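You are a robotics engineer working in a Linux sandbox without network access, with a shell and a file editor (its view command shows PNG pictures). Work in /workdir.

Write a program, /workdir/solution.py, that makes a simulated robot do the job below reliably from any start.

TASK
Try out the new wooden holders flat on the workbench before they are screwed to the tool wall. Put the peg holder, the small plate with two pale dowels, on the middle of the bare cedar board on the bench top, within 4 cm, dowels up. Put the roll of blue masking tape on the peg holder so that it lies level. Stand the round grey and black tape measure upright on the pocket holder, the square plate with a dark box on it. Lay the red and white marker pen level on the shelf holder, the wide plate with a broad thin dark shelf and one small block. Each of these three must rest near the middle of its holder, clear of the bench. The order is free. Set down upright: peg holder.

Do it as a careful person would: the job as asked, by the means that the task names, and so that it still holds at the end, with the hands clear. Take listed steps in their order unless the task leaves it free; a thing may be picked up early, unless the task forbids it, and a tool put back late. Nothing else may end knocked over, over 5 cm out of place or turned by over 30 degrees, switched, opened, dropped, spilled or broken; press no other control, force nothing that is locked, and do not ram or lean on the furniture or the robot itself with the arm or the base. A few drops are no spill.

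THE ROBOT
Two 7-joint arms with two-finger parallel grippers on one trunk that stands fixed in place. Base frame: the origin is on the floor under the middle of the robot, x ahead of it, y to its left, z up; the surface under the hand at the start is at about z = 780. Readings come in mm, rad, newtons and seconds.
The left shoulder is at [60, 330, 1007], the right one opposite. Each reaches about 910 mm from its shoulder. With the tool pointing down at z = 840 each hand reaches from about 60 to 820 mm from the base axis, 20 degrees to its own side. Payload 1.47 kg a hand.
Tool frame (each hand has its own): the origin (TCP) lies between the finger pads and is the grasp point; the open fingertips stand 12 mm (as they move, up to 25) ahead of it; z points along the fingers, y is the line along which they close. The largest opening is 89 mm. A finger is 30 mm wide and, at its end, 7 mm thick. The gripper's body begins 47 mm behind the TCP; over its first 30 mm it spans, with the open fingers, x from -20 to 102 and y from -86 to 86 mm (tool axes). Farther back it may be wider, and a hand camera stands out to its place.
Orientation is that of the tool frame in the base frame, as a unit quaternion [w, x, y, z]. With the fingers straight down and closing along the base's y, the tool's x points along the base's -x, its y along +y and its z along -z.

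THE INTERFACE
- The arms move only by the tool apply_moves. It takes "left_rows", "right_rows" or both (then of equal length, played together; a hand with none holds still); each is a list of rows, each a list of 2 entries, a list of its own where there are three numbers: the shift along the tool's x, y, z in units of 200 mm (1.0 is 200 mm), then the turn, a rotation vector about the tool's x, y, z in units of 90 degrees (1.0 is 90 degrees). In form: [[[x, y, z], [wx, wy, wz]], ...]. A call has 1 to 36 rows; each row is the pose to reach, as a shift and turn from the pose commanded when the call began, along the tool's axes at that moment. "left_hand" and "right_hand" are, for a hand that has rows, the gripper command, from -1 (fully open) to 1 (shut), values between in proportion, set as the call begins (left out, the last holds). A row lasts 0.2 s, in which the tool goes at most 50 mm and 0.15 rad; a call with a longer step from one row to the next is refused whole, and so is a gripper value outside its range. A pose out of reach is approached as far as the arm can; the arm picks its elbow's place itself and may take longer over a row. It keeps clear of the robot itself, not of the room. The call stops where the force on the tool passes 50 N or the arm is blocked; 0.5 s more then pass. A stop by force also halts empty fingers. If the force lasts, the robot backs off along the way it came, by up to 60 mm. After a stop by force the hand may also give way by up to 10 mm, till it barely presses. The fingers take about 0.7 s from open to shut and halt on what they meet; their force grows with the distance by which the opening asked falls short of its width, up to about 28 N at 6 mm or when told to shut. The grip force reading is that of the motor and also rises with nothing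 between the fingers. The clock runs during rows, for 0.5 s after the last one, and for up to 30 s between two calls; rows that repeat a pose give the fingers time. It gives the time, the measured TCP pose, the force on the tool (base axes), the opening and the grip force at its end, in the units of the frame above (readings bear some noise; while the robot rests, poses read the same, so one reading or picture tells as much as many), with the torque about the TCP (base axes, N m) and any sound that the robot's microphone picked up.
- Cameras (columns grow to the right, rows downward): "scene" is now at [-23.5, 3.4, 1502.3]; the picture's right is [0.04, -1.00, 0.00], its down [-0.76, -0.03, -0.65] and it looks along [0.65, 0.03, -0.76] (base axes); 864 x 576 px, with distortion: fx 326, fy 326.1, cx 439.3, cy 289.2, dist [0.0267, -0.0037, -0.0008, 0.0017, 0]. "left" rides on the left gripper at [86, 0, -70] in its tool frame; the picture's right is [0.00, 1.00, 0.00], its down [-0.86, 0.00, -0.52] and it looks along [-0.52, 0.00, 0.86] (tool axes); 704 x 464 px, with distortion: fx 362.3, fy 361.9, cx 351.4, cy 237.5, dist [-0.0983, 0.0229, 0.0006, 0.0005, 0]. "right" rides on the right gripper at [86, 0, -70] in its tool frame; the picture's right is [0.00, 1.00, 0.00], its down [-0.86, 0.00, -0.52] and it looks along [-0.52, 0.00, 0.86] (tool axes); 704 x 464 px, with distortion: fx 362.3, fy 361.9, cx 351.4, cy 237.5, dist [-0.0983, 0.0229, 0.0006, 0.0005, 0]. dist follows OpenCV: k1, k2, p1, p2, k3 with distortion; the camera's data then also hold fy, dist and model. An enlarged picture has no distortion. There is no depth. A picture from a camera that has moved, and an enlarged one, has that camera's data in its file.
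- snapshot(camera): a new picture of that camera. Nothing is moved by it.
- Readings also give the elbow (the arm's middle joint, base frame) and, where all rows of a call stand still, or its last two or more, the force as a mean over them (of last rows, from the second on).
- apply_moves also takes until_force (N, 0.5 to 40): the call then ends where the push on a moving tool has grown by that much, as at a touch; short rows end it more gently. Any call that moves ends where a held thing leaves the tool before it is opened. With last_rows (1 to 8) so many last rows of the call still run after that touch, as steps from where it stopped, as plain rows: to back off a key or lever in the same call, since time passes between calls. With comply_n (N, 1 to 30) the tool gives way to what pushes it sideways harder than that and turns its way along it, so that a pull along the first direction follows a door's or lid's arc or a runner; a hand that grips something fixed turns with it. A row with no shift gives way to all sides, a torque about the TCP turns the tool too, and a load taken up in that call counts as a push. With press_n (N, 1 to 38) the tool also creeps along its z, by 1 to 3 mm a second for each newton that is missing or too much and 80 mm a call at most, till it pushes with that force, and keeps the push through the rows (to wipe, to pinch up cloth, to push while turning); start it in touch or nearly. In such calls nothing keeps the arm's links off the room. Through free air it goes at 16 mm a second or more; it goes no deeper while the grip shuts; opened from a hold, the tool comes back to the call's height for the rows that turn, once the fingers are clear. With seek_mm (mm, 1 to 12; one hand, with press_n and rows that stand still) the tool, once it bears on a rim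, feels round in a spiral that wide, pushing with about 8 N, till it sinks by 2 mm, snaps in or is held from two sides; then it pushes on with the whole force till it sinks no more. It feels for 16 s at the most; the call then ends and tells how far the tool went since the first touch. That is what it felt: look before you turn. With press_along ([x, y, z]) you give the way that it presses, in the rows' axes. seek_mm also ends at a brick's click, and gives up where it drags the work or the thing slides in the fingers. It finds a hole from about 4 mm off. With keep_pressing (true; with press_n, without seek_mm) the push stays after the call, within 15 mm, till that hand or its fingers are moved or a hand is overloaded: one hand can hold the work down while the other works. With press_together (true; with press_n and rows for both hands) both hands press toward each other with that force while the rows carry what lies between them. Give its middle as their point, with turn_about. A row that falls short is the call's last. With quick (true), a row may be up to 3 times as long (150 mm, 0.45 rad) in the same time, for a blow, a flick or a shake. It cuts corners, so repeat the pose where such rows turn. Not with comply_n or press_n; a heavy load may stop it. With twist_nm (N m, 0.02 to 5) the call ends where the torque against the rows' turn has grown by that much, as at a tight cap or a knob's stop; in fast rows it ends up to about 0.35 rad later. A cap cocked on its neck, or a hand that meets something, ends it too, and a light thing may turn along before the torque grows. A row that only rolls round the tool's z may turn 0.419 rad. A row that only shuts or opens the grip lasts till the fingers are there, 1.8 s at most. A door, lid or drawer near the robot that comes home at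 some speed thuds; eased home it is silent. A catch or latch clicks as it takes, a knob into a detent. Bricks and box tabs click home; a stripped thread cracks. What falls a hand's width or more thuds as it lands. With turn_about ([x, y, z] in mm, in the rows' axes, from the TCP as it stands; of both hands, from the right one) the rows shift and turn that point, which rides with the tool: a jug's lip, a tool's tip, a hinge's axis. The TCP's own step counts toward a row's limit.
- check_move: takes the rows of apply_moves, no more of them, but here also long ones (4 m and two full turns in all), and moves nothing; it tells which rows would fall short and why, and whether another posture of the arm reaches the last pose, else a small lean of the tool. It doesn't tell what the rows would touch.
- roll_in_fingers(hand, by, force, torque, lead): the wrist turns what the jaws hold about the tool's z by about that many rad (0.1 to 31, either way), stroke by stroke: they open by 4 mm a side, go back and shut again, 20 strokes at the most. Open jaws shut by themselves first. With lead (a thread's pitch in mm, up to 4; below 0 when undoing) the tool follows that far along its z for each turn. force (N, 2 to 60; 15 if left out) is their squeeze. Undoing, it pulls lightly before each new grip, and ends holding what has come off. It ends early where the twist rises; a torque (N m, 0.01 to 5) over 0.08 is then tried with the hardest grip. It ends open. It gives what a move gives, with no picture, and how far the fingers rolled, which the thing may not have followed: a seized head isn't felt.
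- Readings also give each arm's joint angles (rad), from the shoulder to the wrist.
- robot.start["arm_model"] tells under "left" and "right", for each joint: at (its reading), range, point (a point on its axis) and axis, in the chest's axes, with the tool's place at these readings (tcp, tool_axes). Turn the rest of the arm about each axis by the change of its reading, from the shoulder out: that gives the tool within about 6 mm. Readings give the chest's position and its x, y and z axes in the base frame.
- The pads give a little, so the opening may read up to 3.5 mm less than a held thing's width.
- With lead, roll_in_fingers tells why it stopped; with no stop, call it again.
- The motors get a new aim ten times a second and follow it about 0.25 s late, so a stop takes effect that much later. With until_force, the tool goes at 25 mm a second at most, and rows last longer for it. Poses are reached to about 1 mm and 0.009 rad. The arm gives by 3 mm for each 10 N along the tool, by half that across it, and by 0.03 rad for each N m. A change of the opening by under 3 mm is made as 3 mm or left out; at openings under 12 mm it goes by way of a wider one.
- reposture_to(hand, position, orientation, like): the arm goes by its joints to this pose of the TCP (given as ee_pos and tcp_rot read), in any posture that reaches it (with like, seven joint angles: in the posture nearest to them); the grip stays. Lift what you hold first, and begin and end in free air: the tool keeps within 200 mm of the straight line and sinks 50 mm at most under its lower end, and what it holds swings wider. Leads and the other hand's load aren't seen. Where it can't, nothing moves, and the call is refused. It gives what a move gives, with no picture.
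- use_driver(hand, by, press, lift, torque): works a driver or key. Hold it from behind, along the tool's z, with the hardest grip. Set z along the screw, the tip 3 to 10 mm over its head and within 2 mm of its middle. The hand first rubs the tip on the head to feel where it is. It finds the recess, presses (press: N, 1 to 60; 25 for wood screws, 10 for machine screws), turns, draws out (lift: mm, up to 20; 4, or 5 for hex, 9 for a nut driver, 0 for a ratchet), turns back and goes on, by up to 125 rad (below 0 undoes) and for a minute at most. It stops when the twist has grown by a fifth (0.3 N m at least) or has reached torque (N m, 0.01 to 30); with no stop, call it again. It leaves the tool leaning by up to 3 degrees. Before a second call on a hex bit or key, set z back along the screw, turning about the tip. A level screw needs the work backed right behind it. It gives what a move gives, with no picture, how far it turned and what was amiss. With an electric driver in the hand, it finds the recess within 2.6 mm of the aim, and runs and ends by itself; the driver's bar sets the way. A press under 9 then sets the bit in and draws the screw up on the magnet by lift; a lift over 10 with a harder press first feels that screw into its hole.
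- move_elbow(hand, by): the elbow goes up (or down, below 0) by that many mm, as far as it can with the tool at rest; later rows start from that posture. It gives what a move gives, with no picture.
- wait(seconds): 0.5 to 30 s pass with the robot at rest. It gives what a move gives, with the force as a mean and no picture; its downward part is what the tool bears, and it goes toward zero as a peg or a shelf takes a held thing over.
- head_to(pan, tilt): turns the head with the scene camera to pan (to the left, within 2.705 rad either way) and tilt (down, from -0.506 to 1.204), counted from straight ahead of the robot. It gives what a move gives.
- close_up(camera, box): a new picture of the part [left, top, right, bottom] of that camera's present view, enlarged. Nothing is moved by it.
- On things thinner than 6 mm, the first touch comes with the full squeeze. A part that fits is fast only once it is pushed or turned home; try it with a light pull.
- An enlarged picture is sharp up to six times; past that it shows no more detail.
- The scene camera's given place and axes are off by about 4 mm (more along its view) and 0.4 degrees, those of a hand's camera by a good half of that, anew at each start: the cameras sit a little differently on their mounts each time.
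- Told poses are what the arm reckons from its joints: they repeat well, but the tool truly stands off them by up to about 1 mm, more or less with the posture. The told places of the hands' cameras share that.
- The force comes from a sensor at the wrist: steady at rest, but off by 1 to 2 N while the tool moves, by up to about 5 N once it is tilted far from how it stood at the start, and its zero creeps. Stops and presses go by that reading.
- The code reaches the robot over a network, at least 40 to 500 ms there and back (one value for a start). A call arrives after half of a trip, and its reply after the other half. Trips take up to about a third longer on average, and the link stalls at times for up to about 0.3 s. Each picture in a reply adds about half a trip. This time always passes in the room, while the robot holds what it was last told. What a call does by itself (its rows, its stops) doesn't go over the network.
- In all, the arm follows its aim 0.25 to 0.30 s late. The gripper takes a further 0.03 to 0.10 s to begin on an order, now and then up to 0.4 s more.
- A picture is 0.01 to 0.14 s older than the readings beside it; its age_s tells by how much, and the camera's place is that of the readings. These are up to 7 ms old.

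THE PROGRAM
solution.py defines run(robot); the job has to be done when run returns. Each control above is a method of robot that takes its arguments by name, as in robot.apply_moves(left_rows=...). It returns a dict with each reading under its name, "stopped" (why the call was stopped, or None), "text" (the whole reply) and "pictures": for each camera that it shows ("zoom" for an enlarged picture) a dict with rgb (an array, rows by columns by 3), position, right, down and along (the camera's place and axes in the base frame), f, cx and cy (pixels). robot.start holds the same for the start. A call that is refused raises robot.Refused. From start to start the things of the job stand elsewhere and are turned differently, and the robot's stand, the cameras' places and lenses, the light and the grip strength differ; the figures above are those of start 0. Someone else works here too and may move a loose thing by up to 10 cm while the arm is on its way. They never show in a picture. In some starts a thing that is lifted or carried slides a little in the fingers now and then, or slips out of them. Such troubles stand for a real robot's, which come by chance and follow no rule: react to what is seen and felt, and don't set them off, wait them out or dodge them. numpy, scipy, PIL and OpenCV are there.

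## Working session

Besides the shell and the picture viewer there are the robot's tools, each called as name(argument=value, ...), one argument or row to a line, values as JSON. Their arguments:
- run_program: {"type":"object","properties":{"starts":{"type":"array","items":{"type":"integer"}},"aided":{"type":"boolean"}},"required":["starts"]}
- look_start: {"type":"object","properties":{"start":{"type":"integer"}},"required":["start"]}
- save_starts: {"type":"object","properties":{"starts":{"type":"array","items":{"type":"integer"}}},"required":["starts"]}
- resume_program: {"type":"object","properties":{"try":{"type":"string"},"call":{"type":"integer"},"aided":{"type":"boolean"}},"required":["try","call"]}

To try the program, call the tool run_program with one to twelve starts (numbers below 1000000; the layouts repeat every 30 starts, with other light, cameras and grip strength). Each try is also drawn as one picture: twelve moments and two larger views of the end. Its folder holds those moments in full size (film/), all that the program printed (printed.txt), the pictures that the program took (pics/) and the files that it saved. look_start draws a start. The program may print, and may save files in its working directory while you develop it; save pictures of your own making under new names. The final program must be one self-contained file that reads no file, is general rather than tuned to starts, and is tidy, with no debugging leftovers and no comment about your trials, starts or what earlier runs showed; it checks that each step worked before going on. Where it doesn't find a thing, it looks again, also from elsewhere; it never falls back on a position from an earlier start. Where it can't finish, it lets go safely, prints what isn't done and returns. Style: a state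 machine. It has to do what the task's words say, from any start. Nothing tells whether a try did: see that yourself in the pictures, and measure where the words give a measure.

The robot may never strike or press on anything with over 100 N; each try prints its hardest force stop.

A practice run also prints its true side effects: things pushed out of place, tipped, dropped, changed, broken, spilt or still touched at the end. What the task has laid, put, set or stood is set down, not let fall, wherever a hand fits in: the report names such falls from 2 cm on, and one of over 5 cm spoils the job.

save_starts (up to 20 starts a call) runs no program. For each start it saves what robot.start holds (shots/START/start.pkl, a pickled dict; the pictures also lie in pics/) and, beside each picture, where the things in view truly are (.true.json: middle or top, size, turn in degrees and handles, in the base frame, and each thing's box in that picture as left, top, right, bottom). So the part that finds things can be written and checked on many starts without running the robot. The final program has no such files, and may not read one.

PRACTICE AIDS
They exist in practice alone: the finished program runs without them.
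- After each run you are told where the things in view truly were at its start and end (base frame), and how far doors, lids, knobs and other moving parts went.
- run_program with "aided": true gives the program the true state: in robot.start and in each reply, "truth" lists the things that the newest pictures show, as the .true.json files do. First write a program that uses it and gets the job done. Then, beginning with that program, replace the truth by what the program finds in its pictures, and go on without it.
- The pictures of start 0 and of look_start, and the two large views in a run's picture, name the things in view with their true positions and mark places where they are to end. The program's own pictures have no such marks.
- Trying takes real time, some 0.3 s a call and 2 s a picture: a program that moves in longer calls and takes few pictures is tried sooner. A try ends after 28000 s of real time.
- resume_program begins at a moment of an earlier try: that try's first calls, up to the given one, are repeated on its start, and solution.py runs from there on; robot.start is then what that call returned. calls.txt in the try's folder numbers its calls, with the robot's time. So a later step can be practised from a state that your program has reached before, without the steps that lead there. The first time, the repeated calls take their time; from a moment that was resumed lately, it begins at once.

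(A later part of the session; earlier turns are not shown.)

run_program(
  starts=[1,13],
  aided=true,
)

```text
start 1: the program ran to its end; ended at 278 s after 138 calls; force stops 0; side effects: none; picture: runs/008_start1/film.png
truly, at the start (base frame, mm): peg holder middle [372.0, 210.0, 826.0], turned 89.0 degrees; cedar offcut middle [564.0, -2.0, 788.0], turned -87.0 degrees; masking tape middle [389.0, 19.0, 792.0], turned -172.0 degrees; tape measure middle [416.0, -146.0, 813.0], turned -156.0 degrees; pocket holder middle [419.0, -319.0, 818.0], turned -32.0 degrees; marker pen middle [724.0, -12.0, 789.0], turned -81.0 degrees; shelf holder middle [496.0, 356.0, 823.0], turned -9.0 degrees; wood screw middle [493.0, 338.0, 809.0], turned 28.0 degrees; wood screw middle [374.0, 278.0, 809.0], turned 126.0 degrees; wood screw middle [506.0, 421.0, 809.0], turned -9.0 degrees; wood screw middle [370.0, 142.0, 809.0], turned 89.0 degrees; wood screw middle [636.0, 536.0, 809.0], turned -47.0 degrees; left bench drawer middle [525.0, 272.0, 645.0], slid to 0.0 (shut 0.0, open 360.0); clamp screw middle [610.0, -247.0, 793.0], turned to -0.0 degrees (shut 0.0, open 360.0); clamp holder middle [707.0, 525.0, 825.0], turned -84.0 degrees
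truly, at the end (base frame, mm): peg holder middle [565.0, -1.0, 842.0], turned 93.0 degrees; cedar offcut middle [564.0, -2.0, 788.0], turned -87.0 degrees; masking tape middle [562.0, 32.0, 824.0], turned -178.0 degrees; tape measure middle [414.0, -331.0, 889.0], turned 148.0 degrees; pocket holder middle [419.0, -319.0, 818.0], turned -32.0 degrees; marker pen middle [477.0, 360.0, 805.0], turned -10.0 degrees; shelf holder middle [496.0, 356.0, 823.0], turned -9.0 degrees; pencil middle [451.0, -530.0, 784.0], turned -90.0 degrees; wood screw middle [493.0, 338.0, 809.0], turned 28.0 degrees
truly, parts that move: left bench drawer slides from 0 (shut) to 360 (open) mm: 0 at the start, 0 to 0 on the way, 0 at the end; clamp screw turns from 0 (shut) to 360 (open) degrees: -0 at the start, -0 to -0 on the way, -0 at the end; right bench drawer slides from 0 (shut) to 360 (open) mm: 0 at the start, 0 to 0 on the way, 0 at the end; clamp pad slides from -18 (shut) to 120 (open) mm: -0 at the start, -0 to -0 on the way, -0 at the end; driver bit turns from 0 (shut) to 360 (open) degrees: 0 at the start, 0 to 0 on the way, 0 at the end

start 13: the program ran to its end; ended at 349 s after 166 calls; force stops 0; side effects: none; picture: runs/008_start13/film.png
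truly, at the start (base frame, mm): peg holder middle [440.0, 172.0, 826.0], turned -146.0 degrees; cedar offcut middle [640.0, -25.0, 788.0], turned -90.0 degrees; masking tape middle [422.0, 20.0, 792.0], turned 2.0 degrees; tape measure middle [465.0, -147.0, 813.0], turned -122.0 degrees; pocket holder middle [459.0, -287.0, 818.0], turned -93.0 degrees; marker pen middle [822.0, -71.0, 789.0], turned -149.0 degrees; shelf holder middle [526.0, 384.0, 823.0], turned 109.0 degrees; wood screw middle [384.0, 134.0, 809.0], turned -109.0 degrees; wood screw middle [496.0, 210.0, 809.0], turned -146.0 degrees; wood screw middle [464.0, 363.0, 809.0], turned 109.0 degrees; wood screw middle [543.0, 390.0, 809.0], turned 146.0 degrees
truly, at the end (base frame, mm): peg holder middle [638.0, -25.0, 842.0], turned -90.0 degrees; cedar offcut middle [640.0, -25.0, 788.0], turned -90.0 degrees; masking tape middle [640.0, 7.0, 824.0], turned 8.0 degrees; tape measure middle [446.0, -286.0, 889.0], turned -94.0 degrees; pocket holder middle [459.0, -287.0, 818.0], turned -93.0 degrees; marker pen middle [517.0, 405.0, 805.0], turned -71.0 degrees; shelf holder middle [526.0, 384.0, 823.0], turned 109.0 degrees; wood screw middle [464.0, 363.0, 809.0], turned 109.0 degrees; pencil middle [500.0, -530.0, 784.0], turned -90.0 degrees
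truly, parts that move: clamp screw turns from 0 (shut) to 360 (open) degrees: -0 at the start, -0 to -0 on the way, -0 at the end; clamp pad slides from -18 (shut) to 120 (open) mm: -0 at the start, -0 to -0 on the way, -0 at the end; left bench drawer slides from 0 (shut) to 360 (open) mm: 0 at the start, 0 to 0 on the way, 0 at the end; right bench drawer slides from 0 (shut) to 360 (open) mm: 0 at the start, 0 to 0 on the way, 0 at the end
```

```bash
cd /workdir && cat build.sh && ls runs && wc -l src/*.py && cat runs/008_start1/log.txt
```

```text
#!/bin/bash
# build.sh [dev files...]
cd /workdir; cat src/*.py > solution.py; for f in "$@"; do cat dev/$f.py >> solution.py; done; python3 -m pyflakes solution.py 2>/dev/null; python3 -c "import ast;ast.parse(open('/workdir/solution.py').read())"; wc -l solution.py
002_start1
003_start1
004_start0
005_start0
006_start1
006_start2
006_start3
006_start4
006_start5
006_start6
007_start10
007_start11
007_start12
007_start13
007_start14
007_start15
007_start16
007_start17
007_start4
007_start7
007_start8
007_start9
008_start1
008_start13
    6 src/00_doc.py
   99 src/10_geom.py
  263 src/20_shapes.py
   85 src/30_arm.py
  337 src/40_plan.py
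  225 src/50_view.py
  158 src/55_find.py
   79 src/60_robot.py
  113 src/70_eyes.py
  283 src/80_job.py
 1648 total
     [4] cedar board SEEN far 0.74 moved -1 [560.  -4. 780.] err [-4. -2.  0.] tilt 0/0
     [4] pocket holder SEEN far 0.71 moved -1 [ 415. -321.  780.] err [-4. -2.  0.] tilt 0/0
     [4] shelf holder SEEN far 0.69 moved -1 [495. 355. 780.] err [-1. -1. -0.] tilt 0/0
     [4] peg holder SEEN far 0.68 moved -1 [370. 210. 780.] err [-2. -0.  0.] tilt 0/0
     [4] masking tape SEEN far 0.85 moved -1 [386.  18. 792.] err [-3. -1.  0.] tilt 0/0
     [4] tape measure SEEN far 0.66 moved -1 [ 413. -147.  813.] err [-3. -2.  1.] tilt 0/1
     [4] marker pen SEEN far 0.80 moved -1 [721. -14. 789.] err [-3. -2. -0.] tilt 0/0
     [4] cedar board SEEN near 0.75 v1.00 moved 4 [563.  -1. 780.] err [-1.  1.  0.] tilt 0/0
     [4] pocket holder SEEN near 0.71 v1.00 moved 4 [ 419. -319.  780.] err [-0.  0.  0.] tilt 0/0
     [4] shelf holder SEEN near 0.69 v1.00 moved 2 [497. 357. 780.] err [ 1.  1. -0.] tilt 0/0
     [4] peg holder SEEN near 0.69 v1.00 moved 3 [372. 211. 780.] err [0. 1. 0.] tilt 0/0
     [4] masking tape SEEN near 0.85 v1.00 moved 3 [389.  20. 792.] err [-0.  1.  0.] tilt 0/0
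     [4] tape measure SEEN near 0.66 v1.00 moved 4 [ 416. -145.  813.] err [0. 1. 1.] tilt 0/1
     [4] marker pen SEEN near 0.80 v1.00 moved 4 [724. -11. 789.] err [-0.  1. -0.] tilt 0/0
[4] t=10 cpu 19.2 SURVEY -> CHOOSE 
[4] t=10 cpu 0.8 CHOOSE -> APPROACH marker pen left cost 4.6 lean 16 skew 0 
[6] t=35 cpu 0.0 APPROACH -> AIM tcp [672.  94. 980.] gap 33.9 place [415. 372. 825.]
     [8] marker pen SEEN near 0.75 v0.83 moved 2 [723. -10. 789.] err [-1.  2. -0.] tilt 0/0
[8] t=36 cpu 0.3 AIM -> AIM tcp [709.  80. 916.] gap 33.9 place [415. 372. 825.]
     [10] marker pen GONE near 0.01 v0.84 far 0.00 fallen 0.00 moved 0 [723. -10. 789.] err [-57.  51.  -0.] tilt 0/16 ERRBIG
[10] t=41 cpu 0.3 AIM -> BACK_OFF tcp [710.  63. 847.] gap 33.9 place [415. 372. 825.]
[11] t=43 cpu 0.0 BACK_OFF -> SURVEY tcp [707.  83. 914.] gap 33.9 place [415. 372. 825.]
     [14] cedar board SEEN near 0.75 v1.00 moved 3 [563.  -1. 780.] err [-1.  1.  0.] tilt 0/0
     [14] pocket holder SEEN near 0.71 v1.00 moved 0 [ 419. -319.  780.] err [-0.  0.  0.] tilt 0/0
     [14] shelf holder SEEN near 0.67 v1.00 moved 0 [497. 357. 780.] err [ 1.  1. -0.] tilt 0/0
     [14] peg holder SEEN near 0.70 v1.00 moved 0 [372. 211. 780.] err [0. 1. 0.] tilt 0/0
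     [14] masking tape SEEN near 0.86 v1.00 moved 0 [389.  20. 792.] err [-0.  1.  0.] tilt 0/0
     [14] tape measure SEEN near 0.64 v1.00 moved 0 [ 416. -145.  813.] err [0. 1. 1.] tilt 0/1
     [14] marker pen SEEN near 0.01 v1.00 far 0.77 moved 98 [800. -69. 789.] err [-1.  2. -0.] tilt 0/0
[14] t=47 cpu 1.2 SURVEY -> CHOOSE 
[14] t=47 cpu 5.1 CHOOSE -> APPROACH marker pen left cost 6.9 lean 43 skew 0 FETCH
[16] t=58 cpu 0.0 APPROACH -> AIM tcp [748.  49. 991.] gap 28.0 place [557.  97. 828.]
     [18] marker pen SEEN near 0.67 v1.00 moved 2 [799. -68. 789.] err [-2.  3. -0.] tilt 0/0
[18] t=60 cpu 0.3 AIM -> AIM tcp [757.  44. 892.] gap 28.0 place [557.  97. 828.]
     [20] marker pen SEEN near 0.62 v1.00 moved 1 [799. -69. 789.] err [-2.  2. -0.] tilt 0/0
[20] t=64 cpu 0.3 AIM -> AIM tcp [774.   3. 842.] gap 28.0 place [557.  97. 828.]
     [22] marker pen SEEN near 0.54 v1.00 far 0.54 moved 1 [800. -70. 789.] err [-1.  1. -0.] tilt 0/0
[22] t=67 cpu 0.5 AIM -> GRIP tcp [785. -23. 810.] gap 28.0 place [557.  97. 828.]
[24] t=71 cpu 0.0 GRIP -> CARRY tcp [785. -23. 857.] gap 16.8 place [557.  97. 828.]
     [25] held 0.57 change [ 0.2 -0.9 -2.1] 5deg err [-1.  1. -2.] tilt 5/0
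[26] t=75 cpu 0.4 CARRY -> CARRY tcp [557.  98. 873.] gap 16.8 place [557.  98. 830.]
     [27] held 0.66 change [ 0.3 -0.6  0.6] 0deg err [-1. -0. -1.] tilt 5/1
[28] t=76 cpu 0.4 CARRY -> LOWER tcp [556.  98. 874.] gap 16.8 place [556.  98. 829.]
     [30] held 0.67 change [-0.1  0.1  0.3] 0deg err [-1. -0. -2.] tilt 5/1
[30] t=78 cpu 0.2 LOWER -> TOUCH_DOWN tcp [556.  98. 846.] gap 16.8 place [556.  98. 829.]
     [31] stopped: stopped in row 19 (left hand): the force on the tool changed by as much as was asked; the commanded pose now l
     [32] held 0.67 change [-0.   0.1 -0.1] 0deg err [-1. -1. -1.] tilt 5/1
[32] t=84 cpu 0.3 TOUCH_DOWN -> RELEASE tcp [556.  98. 828.] gap 16.8 place [556.  98. 829.]
     [36] marker pen SEEN near 0.67 v1.00 moved 2 [559.  51. 805.] err [-2.  2. -0.] tilt 0/0
[36] t=89 cpu 0.4 RELEASE -> SURVEY tcp [545. 172. 909.] gap 26.3 place [556.  98. 829.]
     [39] cedar board SEEN near 0.73 v1.00 moved 0 [563.  -1. 780.] err [-1.  1.  0.] tilt 0/0
     [39] pocket holder SEEN near 0.69 v1.00 moved 0 [ 419. -319.  780.] err [-0.  0.  0.] tilt 0/0
     [39] shelf holder SEEN near 0.68 v1.00 moved 0 [497. 357. 780.] err [ 1.  1. -0.] tilt 0/0
     [39] peg holder SEEN near 0.71 v1.00 moved 0 [372. 211. 780.] err [0. 1. 0.] tilt 0/0
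     [39] masking tape SEEN near 0.86 v1.00 moved 3 [389.  20. 792.] err [-0.  1.  0.] tilt 0/0
     [39] tape measure SEEN near 0.65 v1.00 moved 0 [ 416. -145.  813.] err [0. 1. 1.] tilt 0/1
     [39] marker pen SEEN near 0.84 v1.00 moved 3 [562.  50. 805.] err [ 1.  1. -0.] tilt 0/0
[39] t=94 cpu 0.6 SURVEY -> CHOOSE 
[39] t=94 cpu 0.8 CHOOSE -> APPROACH marker pen left cost 3.9 lean 8 skew 0 
[41] t=101 cpu 0.0 APPROACH -> AIM tcp [559. 125. 979.] gap 33.6 place [416. 372. 824.]
     [43] marker pen SEEN near 0.68 v1.00 moved 2 [560.  48. 805.] err [-1. -1. -0.] tilt 0/0
[43] t=102 cpu 0.3 AIM -> AIM tcp [560. 126. 933.] gap 33.6 place [416. 372. 824.]
     [45] marker pen SEEN near 0.60 v1.00 moved 0 [560.  48. 805.] err [-1. -1. -0.] tilt 0/0
[45] t=107 cpu 0.4 AIM -> AIM tcp [560. 114. 863.] gap 33.6 place [416. 372. 824.]
     [47] marker pen SEEN near 0.57 v0.97 moved 1 [561.  48. 805.] err [-0. -1. -0.] tilt 0/0
[47] t=110 cpu 0.4 AIM -> GRIP tcp [559. 109. 824.] gap 33.6 place [416. 372. 824.]
[49] t=114 cpu 0.0 GRIP -> CARRY tcp [559. 109. 869.] gap 16.8 place [416. 372. 824.]
     [50] held 0.50 change [ 0.  -0.1 -0.6] 0deg err [-1. -0. -1.] tilt 0/0
[51] t=119 cpu 0.3 CARRY -> CARRY tcp [418. 373. 939.] gap 16.8 place [416. 372. 824.]
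     [52] held 0.54 change [-1.3  0.4  0.2] 0deg err [-2.  1. -0.] tilt 0/1
     [52] shelf holder SEEN near 0.58 v0.68 moved 2 [496. 355. 780.] err [-0. -1. -0.] tilt 0/0
[53] t=122 cpu 0.4 CARRY -> LOWER tcp [416. 372. 939.] gap 16.8 place [417. 371. 824.]
     [55] held 0.38 change [-0.3  0.2  0. ] 0deg err [-2.  1. -0.] tilt 0/1
[55] t=126 cpu 0.9 LOWER -> TOUCH_DOWN tcp [416. 371. 842.] gap 16.8 place [417. 371. 824.]
     [56] stopped: stopped in row 18 (left hand): the force on the tool changed by as much as was asked; the commanded pose now l
     [57] held 0.36 change [ 0.2 -0.   0. ] 0deg err [-2.  1.  0.] tilt 0/1
[57] t=132 cpu 0.2 TOUCH_DOWN -> RELEASE tcp [416. 371. 824.] gap 16.8 place [417. 371. 824.]
     [61] marker pen SEEN near 0.69 v1.00 moved 0 [476. 361. 805.] err [-1.  1.  0.] tilt 0/0
[61] t=137 cpu 0.4 RELEASE -> SURVEY tcp [400. 374. 933.] gap 26.9 place [417. 371. 824.]
     [64] cedar board SEEN near 0.75 v1.00 moved 7 [563.  -1. 780.] err [-1.  1. -0.] tilt 0/0
     [64] pocket holder SEEN near 0.71 v1.00 moved 0 [ 419. -319.  780.] err [-0.  0.  0.] tilt 0/0
     [64] shelf holder SEEN near 0.63 v0.97 moved 2 [497. 357. 780.] err [ 1.  1. -0.] tilt 0/0
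     [64] peg holder SEEN near 0.70 v1.00 moved 3 [372. 211. 780.] err [0. 1. 0.] tilt 0/0
     [64] masking tape SEEN near 0.86 v1.00 moved 2 [389.  20. 792.] err [-0.  1.  0.] tilt 0/0
     [64] tape measure SEEN near 0.65 v1.00 moved 0 [ 416. -145.  813.] err [0. 1. 1.] tilt 0/1
     [64] marker pen SEEN near 0.78 v0.97 moved 0 [477. 363. 805.] err [-0.  3.  0.] tilt 0/0
[64] t=143 cpu 0.7 SURVEY -> CHOOSE 
[64] t=143 cpu 0.3 CHOOSE -> APPROACH tape measure right cost 0.6 lean 0 skew 0 
[66] t=148 cpu 0.0 APPROACH -> AIM tcp [ 416. -146.  978.] gap 64.1 place [ 411. -331.  898.]
     [68] tape measure SEEN near 0.64 v1.00 moved 2 [ 417. -147.  813.] err [ 1. -1.  1.] tilt 0/1
[68] t=150 cpu 0.3 AIM -> AIM tcp [ 415. -145.  931.] gap 64.1 place [ 411. -331.  898.]
     [70] tape measure SEEN near 0.58 v1.00 moved 0 [ 417. -147.  813.] err [ 1. -1.  1.] tilt 0/1
[70] t=154 cpu 0.3 AIM -> AIM tcp [ 417. -146.  861.] gap 64.1 place [ 411. -331.  898.]
     [72] tape measure SEEN near 0.50 v1.00 far 0.28 moved 0 [ 417. -147.  813.] err [ 1. -1.  1.] tilt 0/1
[72] t=157 cpu 1.1 AIM -> GRIP tcp [ 417. -147.  822.] gap 64.1 place [ 411. -331.  898.]
[74] t=162 cpu 0.0 GRIP -> CARRY tcp [ 416. -147.  869.] gap 31.9 place [ 411. -331.  898.]
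     [75] held 0.60 change [ 0.7 -2.3 -1.4] 1deg err [ 1. -2. -0.] tilt 1/0
[76] t=165 cpu 0.3 CARRY -> CARRY tcp [ 414. -330.  945.] gap 31.9 place [ 414. -329.  899.]
     [77] held 0.66 change [ 1.1  1.2 -2.2] 2deg err [-0. -2. -2.] tilt 2/2
     [77] pocket holder SEEN near 0.69 v0.84 moved 1 [ 419. -321.  780.] err [ 0. -2.  0.] tilt 0/0
[78] t=167 cpu 0.4 CARRY -> LOWER tcp [ 412. -330.  946.] gap 31.9 place [ 412. -332.  901.]
     [80] held 0.67 change [ 0.5 -0.7  0.2] 1deg err [ 1. -2. -2.] tilt 1/3
[80] t=169 cpu 0.3 LOWER -> TOUCH_DOWN tcp [ 412. -332.  919.] gap 31.9 place [ 412. -331.  901.]
     [81] stopped: stopped in row 20 (right hand): the force on the tool changed by as much as was asked; the commanded pose now 
     [82] held 0.64 change [-0.1 -0.1 -0.2] 1deg err [ 0. -2. -2.] tilt 1/4
[82] t=174 cpu 0.3 TOUCH_DOWN -> RELEASE tcp [ 412. -331.  901.] gap 31.9 place [ 412. -331.  901.]
     [86] tape measure SEEN near 0.60 v1.00 moved 2 [ 415. -332.  890.] err [ 0. -1.  1.] tilt 0/1
[86] t=179 cpu 0.4 RELEASE -> SURVEY tcp [ 406. -328. 1010.] gap 43.7 place [ 412. -331.  901.]
     [88] cedar board SEEN near 0.75 v1.00 moved 0 [563.  -1. 780.] err [-1.  1. -0.] tilt 0/0
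     [88] pocket holder SEEN near 0.59 v0.97 moved 2 [ 418. -319.  780.] err [-1. -0.  0.] tilt 0/0
     [88] shelf holder SEEN near 0.63 v0.96 moved 0 [497. 357. 780.] err [ 1.  1. -0.] tilt 0/0
     [88] peg holder SEEN near 0.70 v1.00 moved 0 [372. 211. 780.] err [0. 1. 0.] tilt 0/0
     [88] masking tape SEEN near 0.86 v1.00 moved 2 [389.  20. 792.] err [-0.  1.  0.] tilt 0/0
     [88] tape measure SEEN near 0.60 v1.00 moved 2 [ 412. -330.  890.] err [-2.  1.  1.] tilt 0/1
     [88] marker pen SEEN near 0.79 v0.97 moved 0 [477. 363. 805.] err [0. 3. 0.] tilt 0/0
[88] t=182 cpu 0.7 SURVEY -> CHOOSE 
[88] t=182 cpu 0.7 CHOOSE -> APPROACH peg holder left cost 0.3 lean 0 skew 0 
[90] t=188 cpu 0.0 APPROACH -> AIM tcp [364. 245. 978.] gap 35.6 place [551.  31. 873.]
     [92] peg holder SEEN near 0.61 v1.00 moved 4 [368. 211. 780.] err [-4.  1.  0.] tilt 0/0
[92] t=189 cpu 0.3 AIM -> AIM tcp [364. 244. 967.] gap 35.6 place [551.  31. 873.]
     [94] peg holder SEEN near 0.52 v1.00 far 0.52 moved 1 [368. 211. 780.] err [-4.  1.  0.] tilt 0/0
[94] t=193 cpu 1.5 AIM -> AIM tcp [359. 244. 898.] gap 35.6 place [551.  31. 873.]
     [96] peg holder SEEN near 0.38 v0.96 far 0.38 moved 1 [368. 210. 780.] err [-4.  0.  0.] tilt 0/0
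[96] t=197 cpu 1.4 AIM -> GRIP tcp [360. 245. 858.] gap 35.6 place [551.  31. 873.]
[98] t=203 cpu 0.0 GRIP -> CARRY tcp [359. 245. 919.] gap 12.0 place [551.  31. 873.]
     [99] held 0.55 change [-0.1 -0.6 -1.5] 1deg err [-5.  0. -2.] tilt 1/0
[100] t=207 cpu 0.4 CARRY -> CARRY tcp [552.  31. 921.] gap 12.0 place [552.  32. 875.]
     [101] held 0.53 change [-0.3  0.6 -0.2] 0deg err [-5. -1. -1.] tilt 1/1
     [101] cedar board SEEN near 0.55 v0.83 far 0.55 moved 3 [560.  -1. 780.] err [-4.  1. -0.] tilt 0/0
[102] t=209 cpu 1.2 CARRY -> LOWER tcp [551.  33. 919.] gap 12.0 place [551.  32. 875.]
     [104] held 0.47 change [ 0.1 -0.1  0.9] 1deg err [-4. -1. -1.] tilt 1/1
[104] t=211 cpu 1.6 LOWER -> TOUCH_DOWN tcp [550.  32. 893.] gap 12.0 place [550.  32. 874.]
     [105] stopped: stopped in row 19 (left hand): the force on the tool changed by as much as was asked; the commanded pose now l
     [106] held 0.45 change [-0.1 -0.6 -0.6] 1deg err [-4.  0. -1.] tilt 0/1
[106] t=218 cpu 0.3 TOUCH_DOWN -> RELEASE tcp [550.  33. 874.] gap 12.0 place [550.  32. 874.]
     [110] peg holder SEEN near 0.61 v1.00 moved 1 [561.   1. 796.] err [-4.  2.  0.] tilt 0/0
[110] t=223 cpu 0.4 RELEASE -> SURVEY tcp [551.  32. 983.] gap 21.3 place [550.  32. 874.]
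     [112] cedar board SEEN near 0.73 v0.96 moved 3 [563.  -1. 780.] err [-1.  1. -0.] tilt 0/0
     [112] pocket holder SEEN near 0.61 v0.91 moved 0 [ 419. -319.  780.] err [-0. -0.  0.] tilt 0/0
     [112] shelf holder SEEN near 0.64 v0.96 moved 0 [497. 357. 780.] err [ 1.  1. -0.] tilt 0/0
     [112] peg holder SEEN near 0.66 v1.00 moved 3 [566.   1. 796.] err [1. 2. 0.] tilt 0/0
     [112] masking tape SEEN near 0.85 v1.00 moved 5 [389.  20. 792.] err [-0.  1.  0.] tilt 0/0
     [112] tape measure SEEN near 0.60 v1.00 moved 0 [ 412. -330.  890.] err [-2.  1.  1.] tilt 0/1
     [112] marker pen SEEN near 0.78 v0.97 moved 0 [477. 363. 805.] err [0. 3. 0.] tilt 0/0
[112] t=226 cpu 0.9 SURVEY -> CHOOSE 
[112] t=226 cpu 0.9 CHOOSE -> APPROACH masking tape left cost 1.7 lean 18 skew 0 
[114] t=234 cpu 0.0 APPROACH -> AIM tcp [449.  37. 981.] gap 40.0 place [608.  28. 846.]
     [116] masking tape SEEN near 0.93 v0.96 moved 2 [388.  22. 792.] err [-1.  3.  0.] tilt 0/0
[116] t=236 cpu 0.3 AIM -> AIM tcp [448.  37. 919.] gap 40.0 place [608.  28. 846.]
     [118] masking tape SEEN near 0.89 v0.89 moved 1 [388.  21. 792.] err [-1.  2.  0.] tilt 0/0
[118] t=240 cpu 0.3 AIM -> AIM tcp [440.  20. 852.] gap 40.0 place [608.  28. 846.]
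     [120] masking tape SEEN near 0.64 v0.83 moved 0 [388.  21. 792.] err [-1.  2.  0.] tilt 0/0
[120] t=243 cpu 0.3 AIM -> GRIP tcp [433.   7. 814.] gap 40.0 place [608.  28. 846.]
[122] t=248 cpu 0.0 GRIP -> CARRY tcp [434.   6. 926.] gap 20.7 place [608.  28. 846.]
     [123] held 0.79 change [ 2.2  3.2 -1.3] 1deg err [-1.  2. -2.] tilt 2/1
[124] t=251 cpu 0.4 CARRY -> CARRY tcp [603.  24. 970.] gap 20.7 place [603.  25. 848.]
     [125] held 0.84 change [-0.3  0.6 -0.5] 1deg err [-0.  3. -2.] tilt 0/1
     [125] peg holder SEEN near 0.71 v0.68 moved 2 [564.   2. 796.] err [-1.  3.  0.] tilt 0/0
[126] t=253 cpu 0.6 CARRY -> LOWER tcp [602.  27. 969.] gap 20.7 place [603.  26. 849.]
     [128] held 0.84 change [ 0.4 -0.5  1. ] 1deg err [-1.  2. -1.] tilt 1/1
[128] t=258 cpu 2.0 LOWER -> TOUCH_DOWN tcp [603.  25. 866.] gap 20.7 place [603.  27. 848.]
     [130] stopped: stopped in row 10 (left hand): the force on the tool changed by as much as was asked; the commanded pose now l
     [131] held 0.72 change [-0.1  0.2  0.8] 1deg err [-1.  2. -2.] tilt 1/0
[131] t=266 cpu 0.3 TOUCH_DOWN -> RELEASE tcp [604.  16. 846.] gap 20.7 place [604.  17. 848.]
     [135] masking tape SEEN near 0.92 v0.94 moved 1 [562.  35. 824.] err [-0.  3.  0.] tilt 0/0
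[135] t=271 cpu 0.4 RELEASE -> SURVEY tcp [619.  50. 950.] gap 27.2 place [604.  17. 848.]
     [138] cedar board SEEN near 0.66 v0.80 moved 2 [563.  -1. 780.] err [-1.  1. -0.] tilt 0/0
     [138] pocket holder SEEN near 0.62 v0.91 moved 0 [ 418. -319.  780.] err [-1. -0.  0.] tilt 0/0
     [138] shelf holder SEEN near 0.64 v0.96 moved 0 [497. 357. 780.] err [ 1.  1. -0.] tilt 0/0
     [138] peg holder SEEN near 0.41 v0.73 far 0.20 moved 0 [565.   0. 796.] err [0. 1. 0.] tilt 0/0
     [138] masking tape SEEN near 0.85 v0.98 moved 1 [562.  33. 824.] err [-0.  1.  0.] tilt 0/0
     [138] tape measure SEEN near 0.60 v1.00 moved 0 [ 412. -330.  890.] err [-2.  1.  1.] tilt 0/1
     [138] marker pen SEEN near 0.77 v0.97 moved 0 [477. 363. 805.] err [-0.  3.  0.] tilt 0/0
[138] t=277 cpu 5.5 SURVEY -> CHOOSE 
[138] t=277 cpu 0.0 CHOOSE -> FINISH 
[138] t=277 cpu 0.0 FINISH -> DONE tcp [ 255.  511. 1098.] gap 27.2 place [604.  17. 848.]
FINAL marker pen [-20.7   2.8  25. ] True tries 3
FINAL tape measure [  0.3 -12.3 109.5] True tries 1
FINAL peg holder [-1.3  2.4 16. ] True tries 1
FINAL masking tape [32.5  1.6 28.3] True tries 1
```

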